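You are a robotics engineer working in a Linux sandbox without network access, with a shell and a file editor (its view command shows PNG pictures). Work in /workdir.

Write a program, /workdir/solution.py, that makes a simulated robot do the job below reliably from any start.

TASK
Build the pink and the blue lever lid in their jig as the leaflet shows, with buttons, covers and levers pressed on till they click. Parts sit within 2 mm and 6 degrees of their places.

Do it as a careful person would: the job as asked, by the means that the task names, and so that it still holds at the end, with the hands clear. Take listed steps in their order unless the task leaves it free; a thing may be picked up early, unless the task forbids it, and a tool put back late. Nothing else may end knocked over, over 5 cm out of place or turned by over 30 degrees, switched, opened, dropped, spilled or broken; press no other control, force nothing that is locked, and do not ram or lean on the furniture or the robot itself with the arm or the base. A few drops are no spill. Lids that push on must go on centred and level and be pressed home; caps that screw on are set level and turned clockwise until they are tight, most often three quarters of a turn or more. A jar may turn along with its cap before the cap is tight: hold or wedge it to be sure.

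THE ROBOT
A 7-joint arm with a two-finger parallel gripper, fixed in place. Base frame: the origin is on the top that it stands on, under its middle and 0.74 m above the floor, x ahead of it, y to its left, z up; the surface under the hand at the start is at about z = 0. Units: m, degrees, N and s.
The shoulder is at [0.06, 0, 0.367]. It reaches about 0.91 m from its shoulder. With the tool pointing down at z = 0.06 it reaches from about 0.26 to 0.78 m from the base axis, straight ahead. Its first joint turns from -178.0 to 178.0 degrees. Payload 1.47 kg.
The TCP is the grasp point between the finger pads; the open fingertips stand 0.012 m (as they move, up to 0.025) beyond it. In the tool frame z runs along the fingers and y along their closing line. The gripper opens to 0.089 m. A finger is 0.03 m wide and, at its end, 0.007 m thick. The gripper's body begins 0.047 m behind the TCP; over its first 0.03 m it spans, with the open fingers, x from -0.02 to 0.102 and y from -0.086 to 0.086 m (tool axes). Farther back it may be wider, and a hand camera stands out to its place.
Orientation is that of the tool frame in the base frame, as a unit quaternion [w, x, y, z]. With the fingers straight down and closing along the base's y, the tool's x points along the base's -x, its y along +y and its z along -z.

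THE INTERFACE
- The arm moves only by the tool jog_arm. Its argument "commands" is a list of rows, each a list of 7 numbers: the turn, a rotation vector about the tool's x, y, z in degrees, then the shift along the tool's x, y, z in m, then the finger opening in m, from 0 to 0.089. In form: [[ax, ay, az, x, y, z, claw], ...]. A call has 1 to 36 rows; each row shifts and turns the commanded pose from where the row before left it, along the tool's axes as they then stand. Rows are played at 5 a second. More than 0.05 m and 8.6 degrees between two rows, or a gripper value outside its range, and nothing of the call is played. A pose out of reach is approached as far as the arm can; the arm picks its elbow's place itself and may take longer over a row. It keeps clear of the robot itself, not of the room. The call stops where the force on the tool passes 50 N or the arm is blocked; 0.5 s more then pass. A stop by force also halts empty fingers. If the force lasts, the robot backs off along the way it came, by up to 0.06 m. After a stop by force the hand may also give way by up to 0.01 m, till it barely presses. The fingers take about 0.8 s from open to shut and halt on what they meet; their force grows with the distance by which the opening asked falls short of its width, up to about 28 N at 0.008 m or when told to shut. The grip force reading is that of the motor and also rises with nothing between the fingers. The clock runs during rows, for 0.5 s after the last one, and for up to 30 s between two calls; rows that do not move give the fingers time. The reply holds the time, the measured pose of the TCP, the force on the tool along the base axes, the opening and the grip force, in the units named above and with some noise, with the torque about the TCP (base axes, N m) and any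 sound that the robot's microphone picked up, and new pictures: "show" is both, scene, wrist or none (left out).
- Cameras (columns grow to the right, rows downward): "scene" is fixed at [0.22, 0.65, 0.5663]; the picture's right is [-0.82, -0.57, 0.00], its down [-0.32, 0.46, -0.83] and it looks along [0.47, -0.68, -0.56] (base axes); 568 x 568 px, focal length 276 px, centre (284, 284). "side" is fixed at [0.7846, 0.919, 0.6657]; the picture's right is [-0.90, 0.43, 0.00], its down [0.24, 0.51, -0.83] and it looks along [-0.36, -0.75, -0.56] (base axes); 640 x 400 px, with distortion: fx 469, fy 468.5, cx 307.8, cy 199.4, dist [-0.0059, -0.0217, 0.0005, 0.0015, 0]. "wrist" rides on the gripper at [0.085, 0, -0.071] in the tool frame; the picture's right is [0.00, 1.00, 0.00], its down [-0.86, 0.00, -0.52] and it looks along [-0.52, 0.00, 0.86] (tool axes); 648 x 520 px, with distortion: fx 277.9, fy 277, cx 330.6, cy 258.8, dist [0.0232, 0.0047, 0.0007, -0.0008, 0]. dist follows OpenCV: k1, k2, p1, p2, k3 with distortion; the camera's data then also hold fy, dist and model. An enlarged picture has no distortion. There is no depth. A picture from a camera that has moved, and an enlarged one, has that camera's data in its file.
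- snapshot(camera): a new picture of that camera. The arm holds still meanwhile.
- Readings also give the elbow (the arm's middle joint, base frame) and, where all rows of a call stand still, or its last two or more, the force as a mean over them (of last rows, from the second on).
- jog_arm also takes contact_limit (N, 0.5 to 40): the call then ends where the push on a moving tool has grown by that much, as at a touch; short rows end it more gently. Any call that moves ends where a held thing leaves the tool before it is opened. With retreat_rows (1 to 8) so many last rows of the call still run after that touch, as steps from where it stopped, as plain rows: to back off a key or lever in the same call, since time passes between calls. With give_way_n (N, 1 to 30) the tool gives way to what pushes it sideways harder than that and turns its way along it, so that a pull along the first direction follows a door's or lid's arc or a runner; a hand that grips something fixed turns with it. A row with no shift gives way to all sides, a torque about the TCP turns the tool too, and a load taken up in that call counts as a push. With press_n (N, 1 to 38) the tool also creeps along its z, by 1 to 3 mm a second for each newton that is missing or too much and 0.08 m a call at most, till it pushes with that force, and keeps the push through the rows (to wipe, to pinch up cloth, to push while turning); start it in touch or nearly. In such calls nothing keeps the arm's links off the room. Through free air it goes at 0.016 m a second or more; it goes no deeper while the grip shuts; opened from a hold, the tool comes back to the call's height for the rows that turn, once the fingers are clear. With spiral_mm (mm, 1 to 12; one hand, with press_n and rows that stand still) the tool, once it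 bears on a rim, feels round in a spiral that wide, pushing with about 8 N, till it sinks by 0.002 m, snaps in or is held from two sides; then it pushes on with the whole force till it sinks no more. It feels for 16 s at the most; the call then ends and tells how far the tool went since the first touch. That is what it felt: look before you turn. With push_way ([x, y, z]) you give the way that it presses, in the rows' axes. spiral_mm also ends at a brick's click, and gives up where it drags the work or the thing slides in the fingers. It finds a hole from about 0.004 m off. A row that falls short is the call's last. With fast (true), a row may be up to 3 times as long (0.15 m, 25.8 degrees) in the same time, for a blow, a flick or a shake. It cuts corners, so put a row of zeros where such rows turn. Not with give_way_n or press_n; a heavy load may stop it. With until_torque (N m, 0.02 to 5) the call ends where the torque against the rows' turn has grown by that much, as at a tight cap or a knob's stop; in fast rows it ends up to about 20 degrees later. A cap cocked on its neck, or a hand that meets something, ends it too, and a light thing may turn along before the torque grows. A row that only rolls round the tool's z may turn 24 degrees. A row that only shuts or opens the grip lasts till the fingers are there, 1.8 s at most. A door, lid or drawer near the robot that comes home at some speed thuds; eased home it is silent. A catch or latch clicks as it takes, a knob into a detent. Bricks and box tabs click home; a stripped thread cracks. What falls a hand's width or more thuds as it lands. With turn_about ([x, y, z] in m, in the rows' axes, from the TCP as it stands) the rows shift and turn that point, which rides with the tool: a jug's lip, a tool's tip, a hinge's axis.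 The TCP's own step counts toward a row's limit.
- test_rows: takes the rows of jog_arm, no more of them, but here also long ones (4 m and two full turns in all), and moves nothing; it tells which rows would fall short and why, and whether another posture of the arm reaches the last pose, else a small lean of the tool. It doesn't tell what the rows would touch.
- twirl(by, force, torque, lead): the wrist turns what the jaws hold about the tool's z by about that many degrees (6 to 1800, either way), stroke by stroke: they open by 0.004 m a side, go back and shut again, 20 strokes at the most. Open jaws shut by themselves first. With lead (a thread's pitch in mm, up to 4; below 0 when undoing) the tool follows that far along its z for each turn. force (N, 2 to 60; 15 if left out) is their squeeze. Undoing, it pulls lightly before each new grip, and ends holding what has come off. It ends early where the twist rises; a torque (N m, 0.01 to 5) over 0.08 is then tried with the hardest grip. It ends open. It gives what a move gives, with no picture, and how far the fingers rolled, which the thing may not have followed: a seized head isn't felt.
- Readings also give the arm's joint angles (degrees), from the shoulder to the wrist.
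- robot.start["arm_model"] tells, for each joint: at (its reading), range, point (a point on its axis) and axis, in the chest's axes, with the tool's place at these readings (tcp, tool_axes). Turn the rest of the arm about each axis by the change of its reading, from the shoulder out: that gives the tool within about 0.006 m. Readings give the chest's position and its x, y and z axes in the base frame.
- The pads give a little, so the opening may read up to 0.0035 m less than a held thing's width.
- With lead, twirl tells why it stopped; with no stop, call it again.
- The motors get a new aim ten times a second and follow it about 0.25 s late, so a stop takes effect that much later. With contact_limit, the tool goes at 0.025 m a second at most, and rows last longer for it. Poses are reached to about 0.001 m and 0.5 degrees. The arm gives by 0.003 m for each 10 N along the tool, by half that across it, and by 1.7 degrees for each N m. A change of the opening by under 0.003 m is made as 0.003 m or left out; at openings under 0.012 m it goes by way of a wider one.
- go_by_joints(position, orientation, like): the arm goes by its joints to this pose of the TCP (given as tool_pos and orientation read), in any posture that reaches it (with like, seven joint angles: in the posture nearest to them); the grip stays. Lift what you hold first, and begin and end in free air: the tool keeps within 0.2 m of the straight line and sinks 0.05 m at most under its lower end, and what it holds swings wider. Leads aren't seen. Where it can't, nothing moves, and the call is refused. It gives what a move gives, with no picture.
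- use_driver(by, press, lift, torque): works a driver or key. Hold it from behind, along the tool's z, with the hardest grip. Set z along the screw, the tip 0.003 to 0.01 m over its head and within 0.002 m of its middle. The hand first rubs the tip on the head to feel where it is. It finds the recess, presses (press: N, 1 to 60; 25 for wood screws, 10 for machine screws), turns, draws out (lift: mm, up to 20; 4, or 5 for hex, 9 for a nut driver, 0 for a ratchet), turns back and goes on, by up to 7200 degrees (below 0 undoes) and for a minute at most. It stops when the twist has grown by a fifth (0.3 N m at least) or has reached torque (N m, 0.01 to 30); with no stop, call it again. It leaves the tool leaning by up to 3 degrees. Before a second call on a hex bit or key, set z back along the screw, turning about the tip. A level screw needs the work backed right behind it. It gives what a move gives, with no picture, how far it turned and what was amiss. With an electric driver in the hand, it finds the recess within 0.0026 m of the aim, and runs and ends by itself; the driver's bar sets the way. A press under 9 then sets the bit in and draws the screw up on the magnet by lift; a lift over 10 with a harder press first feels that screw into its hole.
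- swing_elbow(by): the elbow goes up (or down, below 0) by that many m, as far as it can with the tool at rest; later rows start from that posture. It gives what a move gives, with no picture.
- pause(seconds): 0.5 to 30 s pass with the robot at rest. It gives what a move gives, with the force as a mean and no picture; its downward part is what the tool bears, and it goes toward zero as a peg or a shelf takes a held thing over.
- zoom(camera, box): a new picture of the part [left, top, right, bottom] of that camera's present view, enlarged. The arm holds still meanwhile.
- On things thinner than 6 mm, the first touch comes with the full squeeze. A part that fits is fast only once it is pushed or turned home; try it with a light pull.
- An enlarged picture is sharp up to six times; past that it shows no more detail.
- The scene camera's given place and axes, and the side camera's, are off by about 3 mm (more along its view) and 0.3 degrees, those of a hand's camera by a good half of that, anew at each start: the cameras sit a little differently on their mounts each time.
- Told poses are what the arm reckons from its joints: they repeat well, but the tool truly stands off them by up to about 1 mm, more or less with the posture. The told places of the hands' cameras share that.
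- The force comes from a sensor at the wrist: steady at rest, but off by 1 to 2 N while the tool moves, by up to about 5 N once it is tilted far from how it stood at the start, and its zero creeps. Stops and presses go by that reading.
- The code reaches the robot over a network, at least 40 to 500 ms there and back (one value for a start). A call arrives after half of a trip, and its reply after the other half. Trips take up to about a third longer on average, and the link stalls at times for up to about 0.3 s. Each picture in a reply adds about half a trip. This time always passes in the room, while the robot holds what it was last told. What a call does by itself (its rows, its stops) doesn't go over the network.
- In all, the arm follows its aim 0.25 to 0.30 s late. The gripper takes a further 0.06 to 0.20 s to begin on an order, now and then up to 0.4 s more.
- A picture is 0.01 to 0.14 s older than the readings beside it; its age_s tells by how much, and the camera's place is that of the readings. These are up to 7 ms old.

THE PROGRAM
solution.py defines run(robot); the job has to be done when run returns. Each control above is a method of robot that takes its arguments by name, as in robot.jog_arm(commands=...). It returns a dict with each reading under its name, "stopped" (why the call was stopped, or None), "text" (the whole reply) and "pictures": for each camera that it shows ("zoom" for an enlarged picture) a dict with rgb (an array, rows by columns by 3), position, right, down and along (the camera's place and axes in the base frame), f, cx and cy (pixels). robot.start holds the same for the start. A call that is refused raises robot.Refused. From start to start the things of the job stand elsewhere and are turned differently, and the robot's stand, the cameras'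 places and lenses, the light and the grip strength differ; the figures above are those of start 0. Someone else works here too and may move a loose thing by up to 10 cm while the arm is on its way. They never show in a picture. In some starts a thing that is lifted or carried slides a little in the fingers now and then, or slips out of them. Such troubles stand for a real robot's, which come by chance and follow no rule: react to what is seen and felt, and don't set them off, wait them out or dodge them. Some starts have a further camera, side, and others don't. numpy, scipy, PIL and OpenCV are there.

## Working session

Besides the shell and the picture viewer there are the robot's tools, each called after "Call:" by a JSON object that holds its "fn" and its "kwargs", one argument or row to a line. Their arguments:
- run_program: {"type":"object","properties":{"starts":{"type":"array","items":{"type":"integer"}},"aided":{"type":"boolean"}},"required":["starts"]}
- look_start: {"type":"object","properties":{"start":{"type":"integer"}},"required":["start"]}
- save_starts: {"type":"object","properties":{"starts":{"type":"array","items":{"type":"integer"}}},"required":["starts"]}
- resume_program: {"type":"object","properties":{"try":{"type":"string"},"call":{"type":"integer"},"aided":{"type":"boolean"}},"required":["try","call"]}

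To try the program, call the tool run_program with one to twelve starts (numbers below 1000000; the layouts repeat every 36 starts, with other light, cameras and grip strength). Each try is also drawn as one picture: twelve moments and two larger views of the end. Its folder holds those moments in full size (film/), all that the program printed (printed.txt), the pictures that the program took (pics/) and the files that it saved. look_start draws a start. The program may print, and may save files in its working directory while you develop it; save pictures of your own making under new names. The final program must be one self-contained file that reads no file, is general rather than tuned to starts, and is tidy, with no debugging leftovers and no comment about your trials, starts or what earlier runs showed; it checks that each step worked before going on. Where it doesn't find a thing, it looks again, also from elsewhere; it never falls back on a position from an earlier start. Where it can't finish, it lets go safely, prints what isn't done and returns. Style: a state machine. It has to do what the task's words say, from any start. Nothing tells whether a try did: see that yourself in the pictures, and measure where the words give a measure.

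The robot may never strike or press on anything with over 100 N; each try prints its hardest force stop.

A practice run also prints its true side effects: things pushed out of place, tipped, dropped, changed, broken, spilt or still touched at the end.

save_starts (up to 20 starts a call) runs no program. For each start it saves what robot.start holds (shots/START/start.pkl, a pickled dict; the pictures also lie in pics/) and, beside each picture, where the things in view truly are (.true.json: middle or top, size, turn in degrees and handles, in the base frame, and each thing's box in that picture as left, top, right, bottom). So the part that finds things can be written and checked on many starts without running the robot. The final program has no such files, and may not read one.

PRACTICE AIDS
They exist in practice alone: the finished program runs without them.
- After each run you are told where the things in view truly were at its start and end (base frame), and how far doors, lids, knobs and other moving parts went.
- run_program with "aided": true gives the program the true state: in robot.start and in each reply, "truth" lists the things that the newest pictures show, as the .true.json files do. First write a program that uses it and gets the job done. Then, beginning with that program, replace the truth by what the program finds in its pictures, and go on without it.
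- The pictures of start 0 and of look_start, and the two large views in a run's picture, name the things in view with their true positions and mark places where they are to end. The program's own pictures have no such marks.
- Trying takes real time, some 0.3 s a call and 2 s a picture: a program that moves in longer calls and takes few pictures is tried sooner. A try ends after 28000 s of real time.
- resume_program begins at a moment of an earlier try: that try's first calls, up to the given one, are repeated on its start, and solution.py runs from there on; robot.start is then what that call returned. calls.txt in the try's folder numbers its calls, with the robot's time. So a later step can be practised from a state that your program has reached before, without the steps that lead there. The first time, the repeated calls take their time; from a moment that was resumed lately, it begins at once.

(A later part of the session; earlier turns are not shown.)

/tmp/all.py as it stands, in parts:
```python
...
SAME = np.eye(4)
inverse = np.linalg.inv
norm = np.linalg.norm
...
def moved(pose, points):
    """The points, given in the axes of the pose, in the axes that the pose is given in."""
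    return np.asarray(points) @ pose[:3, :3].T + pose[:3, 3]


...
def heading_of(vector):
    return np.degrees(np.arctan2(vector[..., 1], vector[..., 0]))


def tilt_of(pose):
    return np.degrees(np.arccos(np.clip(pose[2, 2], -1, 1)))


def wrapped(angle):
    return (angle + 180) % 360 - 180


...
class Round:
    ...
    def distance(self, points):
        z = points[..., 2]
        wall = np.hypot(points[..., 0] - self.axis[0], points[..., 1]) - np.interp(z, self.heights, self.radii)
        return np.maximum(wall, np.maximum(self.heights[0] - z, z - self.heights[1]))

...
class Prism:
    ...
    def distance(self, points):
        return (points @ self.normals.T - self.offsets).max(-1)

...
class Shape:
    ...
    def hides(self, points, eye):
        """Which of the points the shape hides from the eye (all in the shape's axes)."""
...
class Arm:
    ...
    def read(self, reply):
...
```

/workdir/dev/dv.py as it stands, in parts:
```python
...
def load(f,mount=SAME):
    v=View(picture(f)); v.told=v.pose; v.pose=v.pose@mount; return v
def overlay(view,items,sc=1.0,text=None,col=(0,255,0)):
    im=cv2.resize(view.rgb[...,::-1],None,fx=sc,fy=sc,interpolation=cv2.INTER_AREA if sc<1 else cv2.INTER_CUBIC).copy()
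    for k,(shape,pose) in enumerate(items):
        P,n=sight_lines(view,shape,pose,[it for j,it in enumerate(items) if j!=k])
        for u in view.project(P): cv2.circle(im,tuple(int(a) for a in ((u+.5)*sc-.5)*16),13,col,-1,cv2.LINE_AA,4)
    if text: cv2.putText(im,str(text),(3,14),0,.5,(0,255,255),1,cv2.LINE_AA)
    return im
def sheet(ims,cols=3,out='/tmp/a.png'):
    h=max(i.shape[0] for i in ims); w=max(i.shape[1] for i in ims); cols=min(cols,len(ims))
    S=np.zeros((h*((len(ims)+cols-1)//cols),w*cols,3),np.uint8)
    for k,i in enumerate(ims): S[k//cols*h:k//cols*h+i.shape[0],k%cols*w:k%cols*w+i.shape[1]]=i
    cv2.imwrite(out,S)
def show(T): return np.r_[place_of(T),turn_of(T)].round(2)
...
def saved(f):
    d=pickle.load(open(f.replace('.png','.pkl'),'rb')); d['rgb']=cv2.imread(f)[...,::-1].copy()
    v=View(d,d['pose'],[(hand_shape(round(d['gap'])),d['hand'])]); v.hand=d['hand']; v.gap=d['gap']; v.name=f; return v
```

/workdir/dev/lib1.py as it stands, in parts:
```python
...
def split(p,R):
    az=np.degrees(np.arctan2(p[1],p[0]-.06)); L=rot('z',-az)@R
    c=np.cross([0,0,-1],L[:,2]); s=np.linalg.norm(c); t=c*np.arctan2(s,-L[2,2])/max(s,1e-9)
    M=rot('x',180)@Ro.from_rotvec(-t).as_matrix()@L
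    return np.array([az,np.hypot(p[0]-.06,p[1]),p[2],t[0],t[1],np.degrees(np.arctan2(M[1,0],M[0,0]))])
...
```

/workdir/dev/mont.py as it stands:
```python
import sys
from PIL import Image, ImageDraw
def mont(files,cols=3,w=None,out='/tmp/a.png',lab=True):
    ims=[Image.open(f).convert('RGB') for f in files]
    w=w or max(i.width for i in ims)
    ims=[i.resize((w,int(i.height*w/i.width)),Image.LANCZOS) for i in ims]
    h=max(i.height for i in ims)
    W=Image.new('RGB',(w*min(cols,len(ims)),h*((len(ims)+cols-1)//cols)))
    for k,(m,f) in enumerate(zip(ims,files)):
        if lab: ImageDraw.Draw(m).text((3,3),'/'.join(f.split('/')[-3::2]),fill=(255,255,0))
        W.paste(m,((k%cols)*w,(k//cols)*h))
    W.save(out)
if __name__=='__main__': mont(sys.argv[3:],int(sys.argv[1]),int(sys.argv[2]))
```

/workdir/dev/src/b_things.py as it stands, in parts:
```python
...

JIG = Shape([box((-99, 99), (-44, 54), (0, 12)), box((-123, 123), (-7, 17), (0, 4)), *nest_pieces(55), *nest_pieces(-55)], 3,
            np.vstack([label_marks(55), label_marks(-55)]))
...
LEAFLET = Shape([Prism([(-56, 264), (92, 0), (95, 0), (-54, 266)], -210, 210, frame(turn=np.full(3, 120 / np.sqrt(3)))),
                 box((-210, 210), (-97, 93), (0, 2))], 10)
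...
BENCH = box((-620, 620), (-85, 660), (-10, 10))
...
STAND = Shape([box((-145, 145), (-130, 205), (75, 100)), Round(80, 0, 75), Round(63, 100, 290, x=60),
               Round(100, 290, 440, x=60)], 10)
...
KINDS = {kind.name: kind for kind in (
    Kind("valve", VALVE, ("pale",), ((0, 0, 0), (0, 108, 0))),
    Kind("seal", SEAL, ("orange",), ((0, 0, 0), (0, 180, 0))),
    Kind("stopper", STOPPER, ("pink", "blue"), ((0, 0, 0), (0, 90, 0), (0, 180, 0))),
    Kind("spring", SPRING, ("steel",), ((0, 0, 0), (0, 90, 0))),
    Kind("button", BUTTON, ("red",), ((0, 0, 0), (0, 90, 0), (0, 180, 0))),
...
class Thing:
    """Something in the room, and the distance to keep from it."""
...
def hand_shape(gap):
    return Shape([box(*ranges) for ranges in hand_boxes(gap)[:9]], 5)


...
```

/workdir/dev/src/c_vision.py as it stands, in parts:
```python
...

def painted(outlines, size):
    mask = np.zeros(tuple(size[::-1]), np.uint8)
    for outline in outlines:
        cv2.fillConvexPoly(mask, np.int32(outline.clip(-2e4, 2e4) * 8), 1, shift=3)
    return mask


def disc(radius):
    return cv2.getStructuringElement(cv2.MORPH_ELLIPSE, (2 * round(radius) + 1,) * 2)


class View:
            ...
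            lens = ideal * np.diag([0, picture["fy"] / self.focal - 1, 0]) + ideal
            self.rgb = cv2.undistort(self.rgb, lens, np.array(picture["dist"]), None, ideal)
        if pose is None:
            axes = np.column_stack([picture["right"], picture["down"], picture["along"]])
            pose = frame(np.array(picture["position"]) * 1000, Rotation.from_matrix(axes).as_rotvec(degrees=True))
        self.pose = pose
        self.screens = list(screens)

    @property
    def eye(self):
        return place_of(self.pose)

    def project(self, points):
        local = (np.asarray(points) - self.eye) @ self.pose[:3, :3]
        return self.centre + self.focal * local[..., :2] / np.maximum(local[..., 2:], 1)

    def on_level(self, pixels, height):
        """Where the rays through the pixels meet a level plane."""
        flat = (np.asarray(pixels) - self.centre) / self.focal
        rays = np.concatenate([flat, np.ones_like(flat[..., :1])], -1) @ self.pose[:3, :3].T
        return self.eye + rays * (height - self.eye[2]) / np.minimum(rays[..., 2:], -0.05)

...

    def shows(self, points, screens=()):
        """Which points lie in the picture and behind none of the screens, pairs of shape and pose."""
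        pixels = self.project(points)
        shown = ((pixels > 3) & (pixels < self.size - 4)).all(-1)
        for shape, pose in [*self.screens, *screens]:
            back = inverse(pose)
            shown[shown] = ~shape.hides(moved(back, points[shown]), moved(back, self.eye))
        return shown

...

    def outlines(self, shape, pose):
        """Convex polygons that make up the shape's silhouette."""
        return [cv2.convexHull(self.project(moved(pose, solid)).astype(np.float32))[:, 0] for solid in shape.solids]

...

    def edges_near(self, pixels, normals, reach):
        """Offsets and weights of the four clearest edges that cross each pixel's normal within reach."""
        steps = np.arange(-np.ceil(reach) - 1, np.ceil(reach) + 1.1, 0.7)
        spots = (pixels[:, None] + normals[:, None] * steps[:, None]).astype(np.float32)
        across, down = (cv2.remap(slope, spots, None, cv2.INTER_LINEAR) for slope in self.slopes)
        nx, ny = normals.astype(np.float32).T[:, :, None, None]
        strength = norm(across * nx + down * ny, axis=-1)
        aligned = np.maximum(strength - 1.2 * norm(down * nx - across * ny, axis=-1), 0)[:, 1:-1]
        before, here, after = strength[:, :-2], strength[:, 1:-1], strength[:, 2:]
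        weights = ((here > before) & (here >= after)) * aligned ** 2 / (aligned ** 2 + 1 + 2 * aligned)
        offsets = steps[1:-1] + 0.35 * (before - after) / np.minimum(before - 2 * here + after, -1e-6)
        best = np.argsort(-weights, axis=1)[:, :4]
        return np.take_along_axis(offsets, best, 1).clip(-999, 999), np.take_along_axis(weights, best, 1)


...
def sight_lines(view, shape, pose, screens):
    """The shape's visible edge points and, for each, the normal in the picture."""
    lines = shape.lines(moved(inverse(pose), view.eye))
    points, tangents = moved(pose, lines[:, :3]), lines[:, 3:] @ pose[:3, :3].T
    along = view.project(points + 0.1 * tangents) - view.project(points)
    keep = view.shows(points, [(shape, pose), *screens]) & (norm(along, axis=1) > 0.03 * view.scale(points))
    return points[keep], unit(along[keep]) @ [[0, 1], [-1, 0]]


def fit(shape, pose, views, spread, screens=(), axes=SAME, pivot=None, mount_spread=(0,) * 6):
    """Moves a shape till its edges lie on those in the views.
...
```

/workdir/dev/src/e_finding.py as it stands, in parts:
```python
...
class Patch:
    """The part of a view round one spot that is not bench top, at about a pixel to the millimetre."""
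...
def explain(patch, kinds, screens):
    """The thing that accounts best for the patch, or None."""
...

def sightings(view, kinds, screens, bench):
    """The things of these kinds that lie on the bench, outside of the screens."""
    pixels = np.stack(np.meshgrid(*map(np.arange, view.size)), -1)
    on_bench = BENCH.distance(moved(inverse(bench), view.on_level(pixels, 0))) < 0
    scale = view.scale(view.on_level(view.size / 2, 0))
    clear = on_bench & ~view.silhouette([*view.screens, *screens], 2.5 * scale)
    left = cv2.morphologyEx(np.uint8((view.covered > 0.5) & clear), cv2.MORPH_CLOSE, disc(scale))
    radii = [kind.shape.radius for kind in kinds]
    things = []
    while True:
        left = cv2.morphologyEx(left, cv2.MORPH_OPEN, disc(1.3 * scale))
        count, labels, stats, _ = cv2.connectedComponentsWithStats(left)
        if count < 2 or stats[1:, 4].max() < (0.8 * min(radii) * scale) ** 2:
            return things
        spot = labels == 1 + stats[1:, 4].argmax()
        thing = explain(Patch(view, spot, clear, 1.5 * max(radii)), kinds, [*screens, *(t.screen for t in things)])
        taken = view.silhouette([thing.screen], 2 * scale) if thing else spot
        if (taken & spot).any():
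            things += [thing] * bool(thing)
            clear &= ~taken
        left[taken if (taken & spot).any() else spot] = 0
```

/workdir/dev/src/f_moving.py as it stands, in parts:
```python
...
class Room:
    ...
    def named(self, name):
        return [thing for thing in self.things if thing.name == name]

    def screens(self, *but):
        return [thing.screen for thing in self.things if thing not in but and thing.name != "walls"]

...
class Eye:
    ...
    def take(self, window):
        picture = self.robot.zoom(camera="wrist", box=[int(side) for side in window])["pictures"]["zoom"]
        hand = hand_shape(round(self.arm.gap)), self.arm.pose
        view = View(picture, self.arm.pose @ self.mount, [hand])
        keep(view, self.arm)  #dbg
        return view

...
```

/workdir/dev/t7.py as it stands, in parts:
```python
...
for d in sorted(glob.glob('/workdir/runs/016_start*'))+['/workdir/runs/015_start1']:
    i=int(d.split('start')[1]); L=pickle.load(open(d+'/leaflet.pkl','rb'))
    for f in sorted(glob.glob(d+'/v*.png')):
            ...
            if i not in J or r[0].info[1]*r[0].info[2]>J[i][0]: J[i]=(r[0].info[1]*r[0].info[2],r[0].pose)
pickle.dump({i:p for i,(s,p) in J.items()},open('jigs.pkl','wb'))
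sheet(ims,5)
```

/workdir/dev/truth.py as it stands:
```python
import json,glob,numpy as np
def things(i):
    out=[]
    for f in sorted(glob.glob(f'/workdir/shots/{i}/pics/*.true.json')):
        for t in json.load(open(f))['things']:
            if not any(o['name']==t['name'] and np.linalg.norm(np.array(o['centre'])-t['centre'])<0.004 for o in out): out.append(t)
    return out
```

View /tmp/a.png

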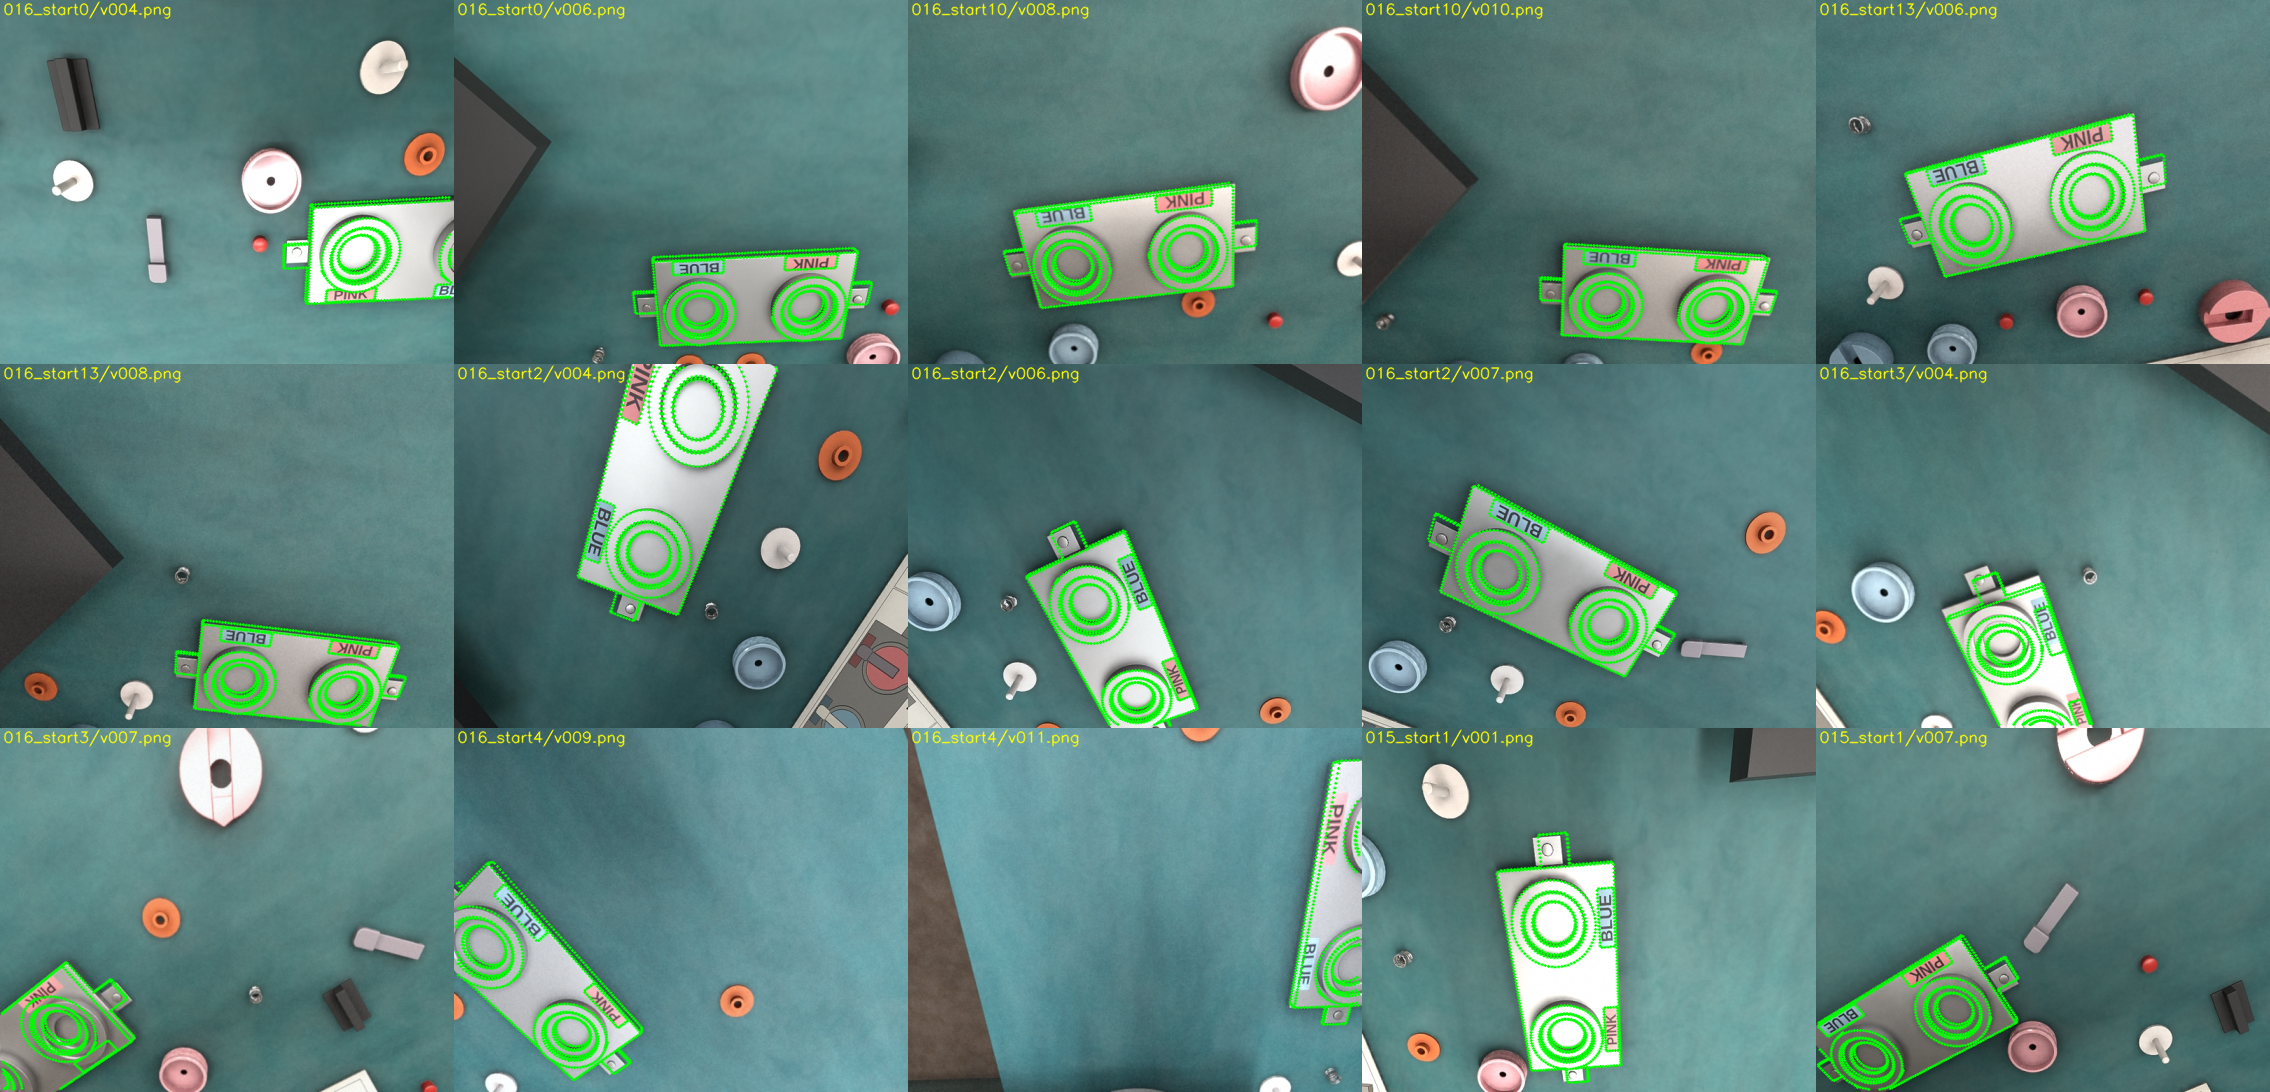

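```bash
cd /workdir/dev; python3 - <<'E'
s=open('src/c_vision.py').read()
a=s.index("    def outlines"); b=s.index("    def edges_near")
s=s[:a]+'''    def outlines(self, shape, pose, grow=0):
        """Convex polygons that make up the silhouette of the shape, grown by so much."""
        steps = grow * CUBE if grow else np.zeros((1, 3))
        return [cv2.convexHull(np.float32(self.project(moved(pose, solid[:, None] + steps)).reshape(-1, 2)))[:, 0]
                for solid in shape.solids]

    def silhouette(self, things, grow=None):
        """The pixels that the things cover, each grown by so much, or else by its margin."""
        return painted([outline for thing in things for outline in
                        self.outlines(thing.shape, thing.pose, thing.margin if grow is None else grow)], self.size) > 0

'''+s[b:]
s=s.replace('''        for shape, pose in [*self.screens, *screens]:
            back = inverse(pose)
            shown[shown] = ~shape.hides(''','''        for screen in [*self.screens, *screens]:
            back = inverse(screen.pose)
            shown[shown] = ~screen.shape.hides(''').replace("behind none of the screens, pairs of shape and pose.","behind none of the screens.")
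s=s.replace("[(shape, pose), *screens]","[Thing(\"\", shape, pose), *screens]")
s=s.replace("def painted(","CUBE = np.array(list(product((-1, 1), repeat=3)))\n\n\ndef painted(")
open('src/c_vision.py','w').write(s)
s=open('src/b_things.py').read()
s=s.replace('''
    @property
    def screen(self):
        return self.shape, self.pose
''','''
    @property
    def corners(self):
        return moved(self.pose, self.shape.corners)
''').replace("(-7, 17), (0, 4)","(-12, 12), (0, 4)")
open('src/b_things.py','w').write(s)
s=open('src/f_moving.py').read()
s=s.replace("[thing.screen for thing","[thing for thing").replace("hand = hand_shape(round(self.arm.gap)), self.arm.pose","hand = Thing(\"hand\", hand_shape(round(self.arm.gap)), self.arm.pose)")
open('src/f_moving.py','w').write(s)
s=open('dv.py').read()
s=s.replace("[(hand_shape(round(d['gap'])),d['hand'])]","[Thing('hand',hand_shape(round(d['gap'])),d['hand'])]")
s=s.replace("""    for k,(shape,pose) in enumerate(items):
        P,n=sight_lines(view,shape,pose,[it for j,it in enumerate(items) if j!=k])
""","""    items=[t if isinstance(t,Thing) else Thing('',*t) for t in items]
    for k,t in enumerate(items):
        P,n=sight_lines(view,t.shape,t.pose,[it for j,it in enumerate(items) if j!=k])
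""").replace("),13,col","),9,col")
open('dv.py','w').write(s)
s=open('src/e_finding.py').read()
a=s.index("def sightings")
s=s[:a]+'''def sightings(view, kinds, screens, bench):
    """The things of these kinds that lie on the bench outside of the screens, and the places of doubtful spots."""
    pixels = np.stack(np.meshgrid(*map(np.arange, view.size)), -1)
    on_bench = BENCH.distance(moved(inverse(bench), view.on_level(pixels, 0))) < 0
    scale = view.scale(view.on_level(view.size / 2, 0))
    clear = on_bench & ~view.silhouette([*view.screens, *screens])
    left = cv2.morphologyEx(np.uint8((view.covered > 0.5) & clear), cv2.MORPH_CLOSE, disc(scale))
    radii = [kind.shape.radius for kind in kinds]
    things, doubts = [], []
    while True:
        left = cv2.morphologyEx(left, cv2.MORPH_OPEN, disc(1.3 * scale))
        count, labels, stats, _ = cv2.connectedComponentsWithStats(left)
        if count < 2 or stats[1:, 4].max() < (0.8 * min(radii) * scale) ** 2:
            return things, doubts
        spot = labels == 1 + stats[1:, 4].argmax()
        patch = Patch(view, spot, clear, 1.5 * max(radii))
        thing = explain(patch, kinds, [*screens, *things])
        taken = view.silhouette([thing], 1.5) if thing else spot
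        if not (taken & spot).any():
            thing, taken = None, spot
        if thing and view.frames(thing.corners).mean() > 0.9:
            things.append(thing)
        else:
            doubts.append(thing.middle if thing else patch.place)
        clear &= ~taken
        left[taken] = 0
'''
open('src/e_finding.py','w').write(s)
s=open('src/c_vision.py').read()
s=s.replace('''    def shows(self''','''    def frames(self, points):
        pixels = self.project(points)
        return ((pixels > 3) & (pixels < self.size - 4)).all(-1)

    def shows(self''').replace('''        pixels = self.project(points)
        shown = ((pixels > 3) & (pixels < self.size - 4)).all(-1)
''','''        shown = self.frames(points)
''')
open('src/c_vision.py','w').write(s)
E
cat > t8.py <<'E'
from dv import *
from truth import things
ims=[]; J=pickle.load(open('jigs.pkl','rb'))
for d in sys.argv[1:]:
    i=int(d.split('start')[1]); L=pickle.load(open(d+'/leaflet.pkl','rb')); T=things(i)
    for f in sorted(glob.glob(d+'/v*.png')):
        v=saved(f); t=time.time()
        jf=fit(JIG,J[i],[v],(5,5,0,0,0,1)); lf=fit(LEAFLET,L,[v],(5,5,0,0,0,1))
        scr=[Thing('leaflet',LEAFLET,lf.pose,7),Thing('stand',STAND,SAME,8),Thing('jig',JIG,jf.pose,2.5)]
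        r,db=sightings(v,list(KINDS.values()),scr,L)
        out=[]
        for x in r:
            k=min(T,key=lambda t:norm(np.array(t['centre'])*1000-x.middle)); e=norm(np.array(k['centre'])*1000-x.middle)
            ok=k['name'].split()[-1]==x.name and e<9 and tilt_of(x.pose)<30 and (KINDS[x.name].is_round or abs(wrapped(heading_of(x.pose[:3,0])-k['yaw']))<6)
            if not ok and not(x.name=='rest' and e>15): out.append(f"{x.name} {x.colour} {show(x.pose)} {x.info} ~{k['name']} {e:.0f} yaw{k['yaw']}")
        print(f[-22:],len(r),len(db),round(time.time()-t,1),*out,sep=' | ')
        im=overlay(v,r,.75,f[-22:])
        for p in db: cv2.circle(im,tuple((v.project(p)*.75).astype(int)),12,(0,0,255),2)
        for x in r: cv2.putText(im,x.name+' '+x.colour,tuple((v.project(x.middle)*.75).astype(int)+[10,-15]),0,.4,(0,255,255),1)
        if r or db: ims.append(im)
sheet(ims,5)
E
python3 t8.py ../runs/016_start10 ../runs/016_start13 ../runs/015_start1
```

```text
s/016_start10/v001.png | 7 | 1 | 4.9 | spring steel [228.17 -55.19   6.15  35.99  84.68 -35.99] (198, np.float32(0.73), np.float64(0.24)) ~lid lever 17 yaw-45.0 | spring steel [213.47 -56.11   6.15 -40.49  83.24  40.49] (107, np.float32(0.35), np.float64(0.21)) ~lid lever 25 yaw-45.0 | spring steel [239.5  -66.9    6.15  34.45  85.13 -34.45] (141, np.float32(0.51), np.float64(0.42)) ~lid lever 23 yaw-45.0
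s/016_start10/v002.png | 7 | 0 | 5.3 | lever pale [214.89 -70.87   4.19   1.14   7.79 -47.83] (1092, np.float32(1.0), np.float64(0.54)) ~lid lever 16 yaw-45.0 | spring steel [ 244.66  -79.71    6.15 -101.83   40.61  101.83] (213, np.float32(0.82), np.float64(0.21)) ~lid lever 18 yaw-45.0 | spring steel [226.54 -63.19   6.15 -93.6   49.58  93.6 ] (199, np.float32(0.81), np.float64(0.15)) ~lid lever 19 yaw-45.0
s/016_start10/v003.png | 6 | 2 | 3.7
s/016_start10/v004.png | 7 | 1 | 5.9 | lever pale [220.91 -73.72   9.55  -3.7   -2.96 -43.18] (1141, np.float32(1.0), np.float64(0.54)) ~lid lever 9 yaw-45.0 | seal orange [381.01  42.95  11.     0.   180.     0.  ] (1089, np.float32(0.96), np.float64(0.74)) ~valve seal 2 yaw-163.0 | spring steel [237.36 -67.5    6.15  40.    83.4  -40.  ] (196, np.float32(0.8), np.float64(0.18)) ~lid lever 21 yaw-45.0
s/016_start10/v005.png | 4 | 0 | 4.1
s/016_start10/v006.png | 4 | 3 | 5.7
s/016_start10/v007.png | 6 | 0 | 4.8
s/016_start10/v008.png | 2 | 5 | 8.4
s/016_start10/v009.png | 1 | 0 | 2.1
s/016_start10/v010.png | 2 | 3 | 1.4
s/016_start13/v001.png | 4 | 3 | 4.8
s/016_start13/v002.png | 3 | 1 | 4.5
s/016_start13/v003.png | 7 | 2 | 8.2
s/016_start13/v004.png | 3 | 2 | 2.8
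s/016_start13/v005.png | 5 | 2 | 4.6
s/016_start13/v006.png | 6 | 2 | 8.1 | spring steel [183.04 228.4    0.     0.     0.     0.  ] (205, np.float32(0.81), np.float64(0.42)) ~lid valve 145 yaw145.0
s/016_start13/v007.png | 3 | 0 | 1.0
s/016_start13/v008.png | 3 | 2 | 1.1 | spring steel [183.14 228.58   0.     0.     0.     0.  ] (132, np.float32(0.67), np.float64(0.45)) ~lid valve 145 yaw145.0
s/016_start13/v009.png | 0 | 1 | 0.7
ns/015_start1/v001.png | 3 | 4 | 5.0
ns/015_start1/v002.png | 5 | 2 | 3.3
ns/015_start1/v003.png | 2 | 0 | 2.0
ns/015_start1/v004.png | 3 | 4 | 3.2 | spring steel [445.65  45.77   6.15 -77.3   63.73  77.3 ] (86, np.float32(0.35), np.float64(0.31)) ~lid lever 19 yaw-83.0
ns/015_start1/v005.png | 1 | 1 | 2.5
ns/015_start1/v006.png | 7 | 1 | 2.8
ns/015_start1/v007.png | 6 | 3 | 5.2 | spring steel [134.44 605.63   6.15 -63.09  73.03  63.09] (257, np.float32(0.88), np.float64(0.45)) ~lid cover 22 yaw80.0
ns/015_start1/v008.png | 3 | 0 | 1.9
ns/015_start1/v009.png | 6 | 0 | 4.0 | lever pale [439.5   36.73   7.97 -69.7   63.53 -62.3 ] (758, np.float32(0.88), np.float64(0.59)) ~lid lever 3 yaw-83.0
```

View /tmp/a.png

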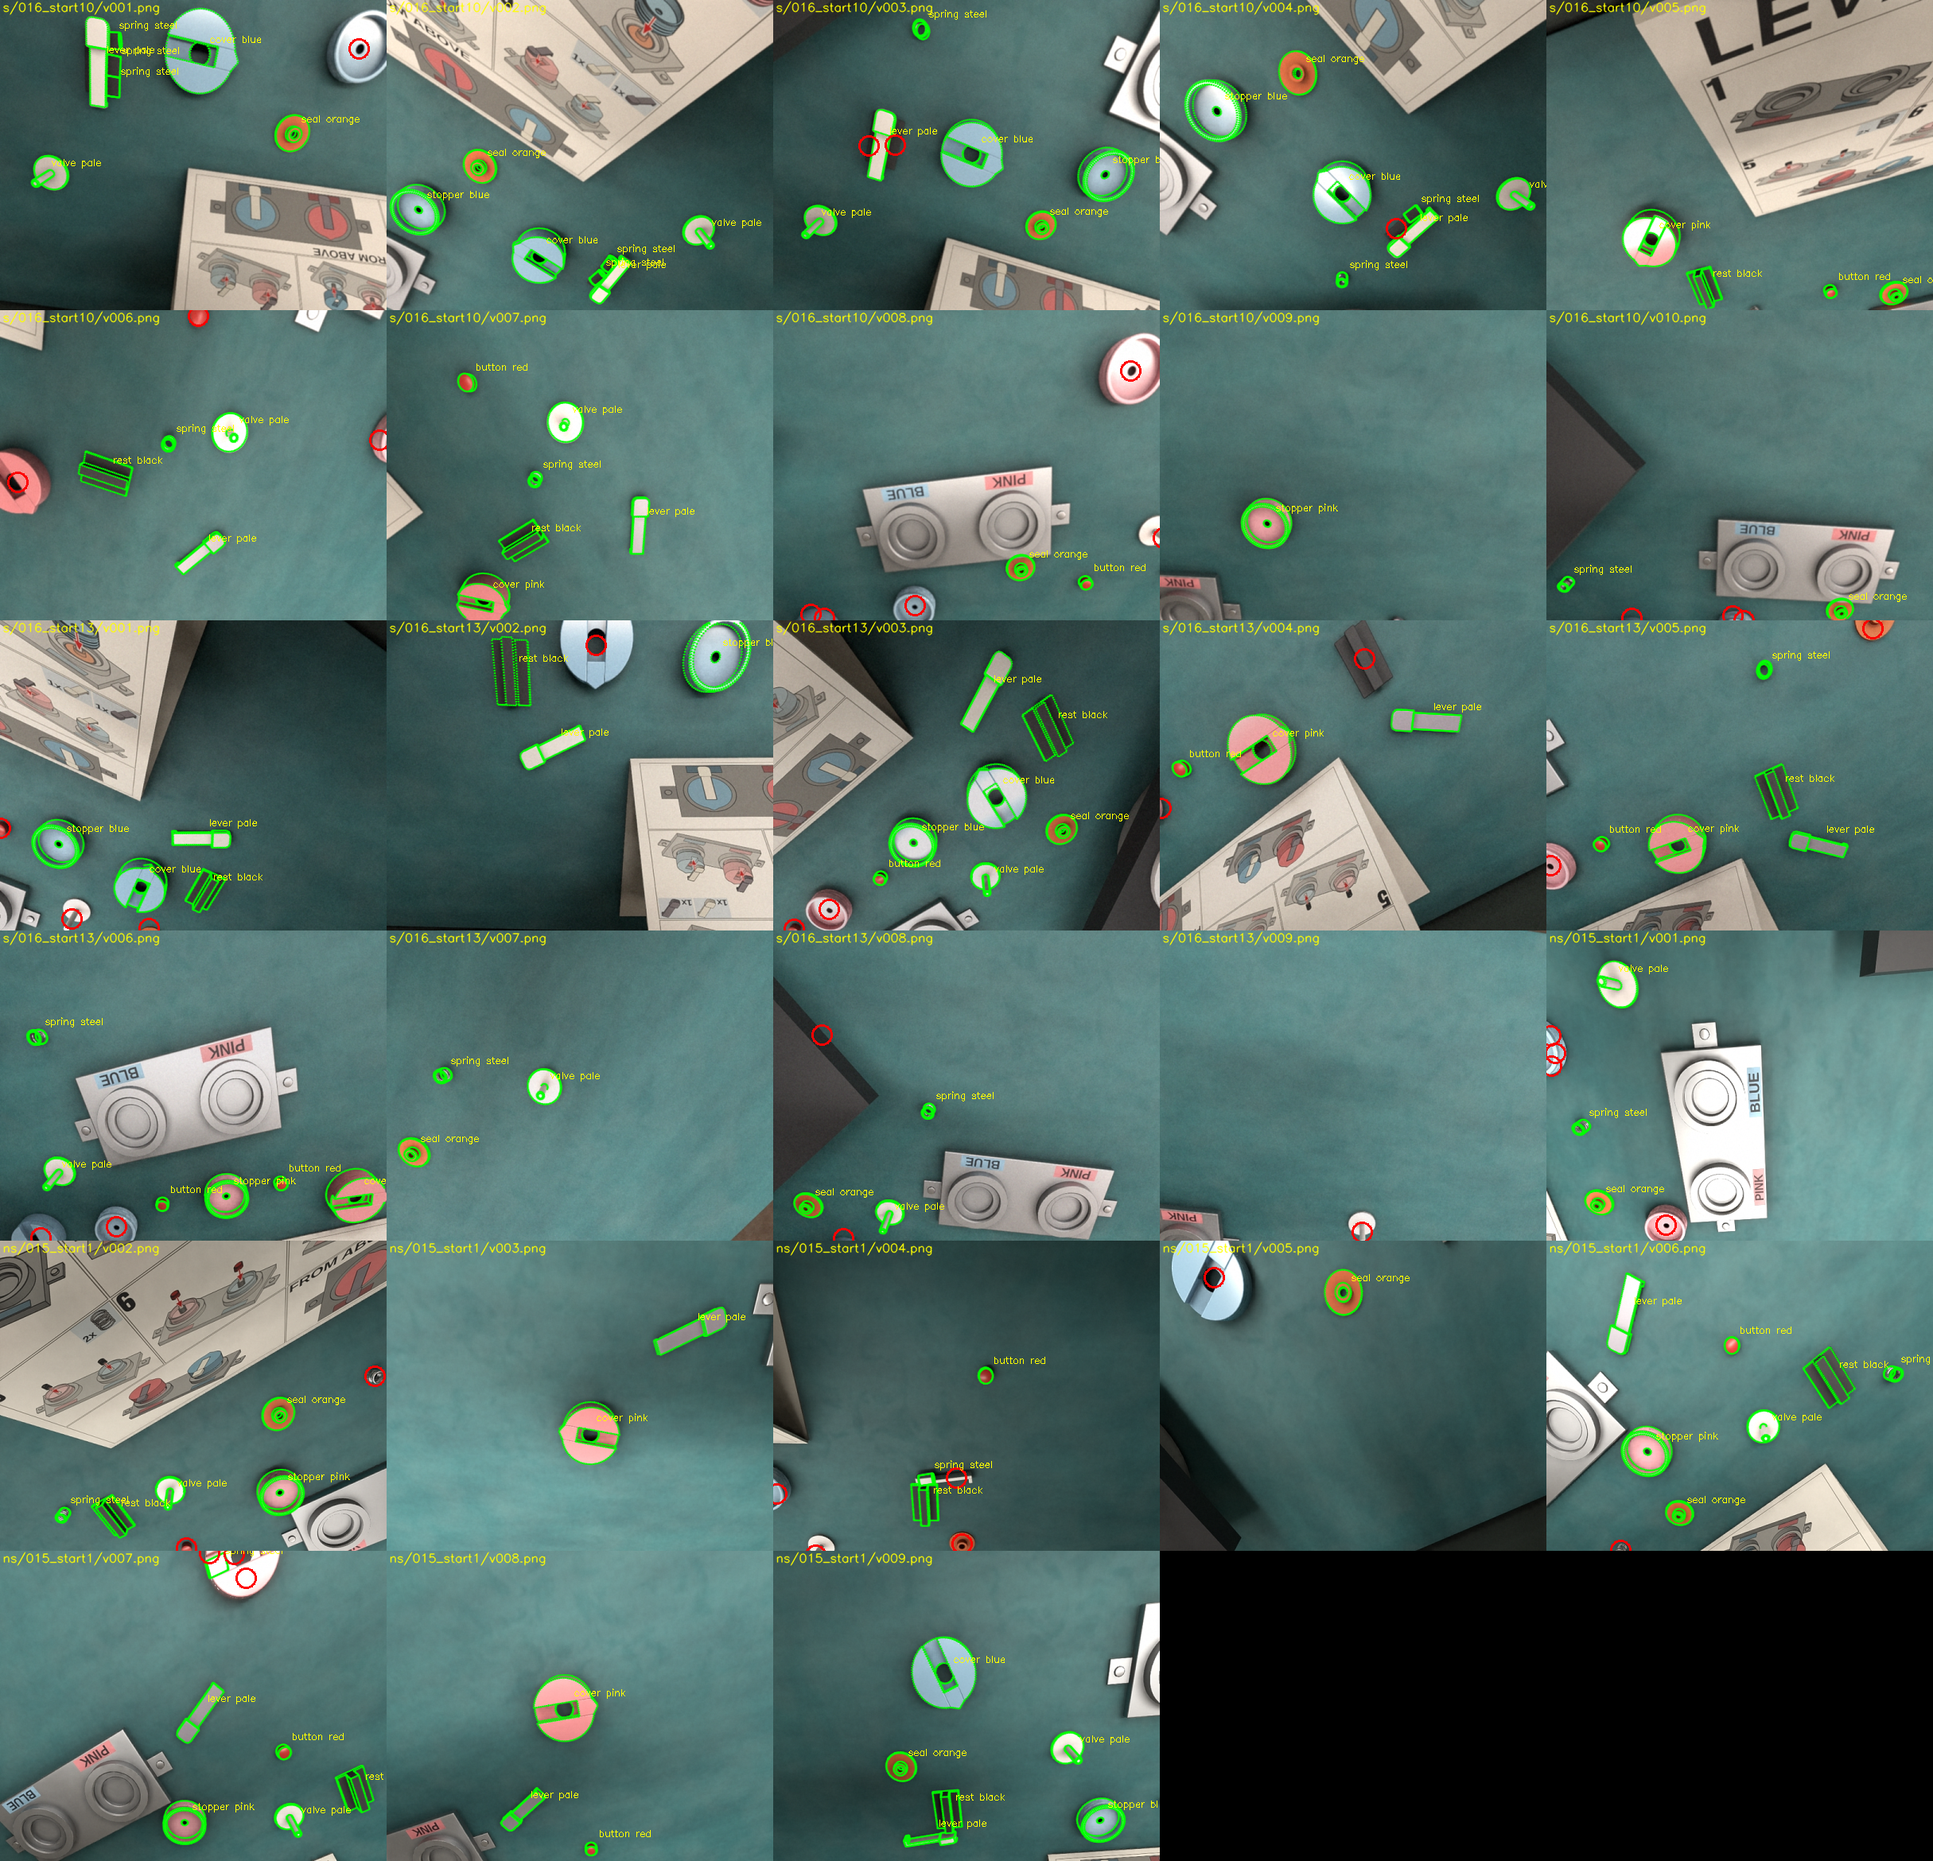

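```bash
cd /workdir/runs; ls 00[3-9]*/pics/*zoom.png 01[0-3]*/pics/*zoom.png | wc -l; ls 00[3-9]*/pics/*zoom.png | tr '\n' ' '; python3 ../dev/mont.py 8 250 $(ls 00[3-9]*/pics/*zoom.png | head -64)
```

```text
95
003_start0/pics/008_zoom.png 003_start0/pics/013_zoom.png 003_start0/pics/018_zoom.png 003_start0/pics/022_zoom.png 003_start0/pics/027_zoom.png 003_start0/pics/032_zoom.png 003_start0/pics/037_zoom.png 004_start0/pics/038_zoom.png 004_start0/pics/042_zoom.png 004_start0/pics/045_zoom.png 004_start0/pics/050_zoom.png 004_start0/pics/055_zoom.png 004_start0/pics/060_zoom.png 004_start0/pics/065_zoom.png 004_start0/pics/070_zoom.png 005_start0/pics/007_zoom.png 005_start0/pics/012_zoom.png 005_start0/pics/017_zoom.png 005_start0/pics/022_zoom.png 005_start0/pics/026_zoom.png 005_start0/pics/031_zoom.png 005_start0/pics/036_zoom.png 005_start0/pics/041_zoom.png 005_start0/pics/046_zoom.png 005_start0/pics/051_zoom.png 005_start0/pics/056_zoom.png 005_start0/pics/061_zoom.png 005_start0/pics/065_zoom.png 005_start0/pics/070_zoom.png 005_start0/pics/075_zoom.png 005_start0/pics/079_zoom.png 005_start0/pics/084_zoom.png 006_start0/pics/005_zoom.png 006_start0/pics/010_zoom.png 006_start0/pics/015_zoom.png 006_start0/pics/020_zoom.png 006_start0/pics/025_zoom.png 006_start0/pics/030_zoom.png 006_start0/pics/035_zoom.png 006_start0/pics/039_zoom.png 006_start0/pics/044_zoom.png 006_start0/pics/049_zoom.png 006_start0/pics/054_zoom.png 006_start0/pics/059_zoom.png 006_start0/pics/066_zoom.png 006_start0/pics/071_zoom.png 006_start0/pics/073_zoom.png 006_start0/pics/086_zoom.png 006_start0/pics/091_zoom.png 006_start0/pics/093_zoom.png 006_start0/pics/106_zoom.png 006_start0/pics/111_zoom.png 006_start0/pics/113_zoom.png 006_start0/pics/125_zoom.png 006_start0/pics/130_zoom.png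 006_start0/pics/132_zoom.png 007_start0/pics/021_zoom.png 007_start0/pics/027_zoom.png 007_start0/pics/045_zoom.png 007_start0/pics/051_zoom.png 007_start0/pics/071_zoom.png 007_start0/pics/077_zoom.png 007_start0/pics/099_zoom.png 007_start0/pics/105_zoom.png 008_start0/pics/126_zoom.png 008_start0/pics/133_zoom.png 008_start0/pics/137_zoom.png 008_start0/pics/165_zoom.png 008_start0/pics/172_zoom.png 008_start0/pics/176_zoom.png 008_start0/pics/179_zoom.png 009_start0/pics/127_zoom.png 009_start0/pics/140_zoom.png 009_start0/pics/141_zoom.png 009_start0/pics/170_zoom.png 009_start0/pics/180_zoom.png 009_start0/pics/181_zoom.png 009_start0/pics/184_zoom.png 009_start0/pics/201_zoom.png 
```

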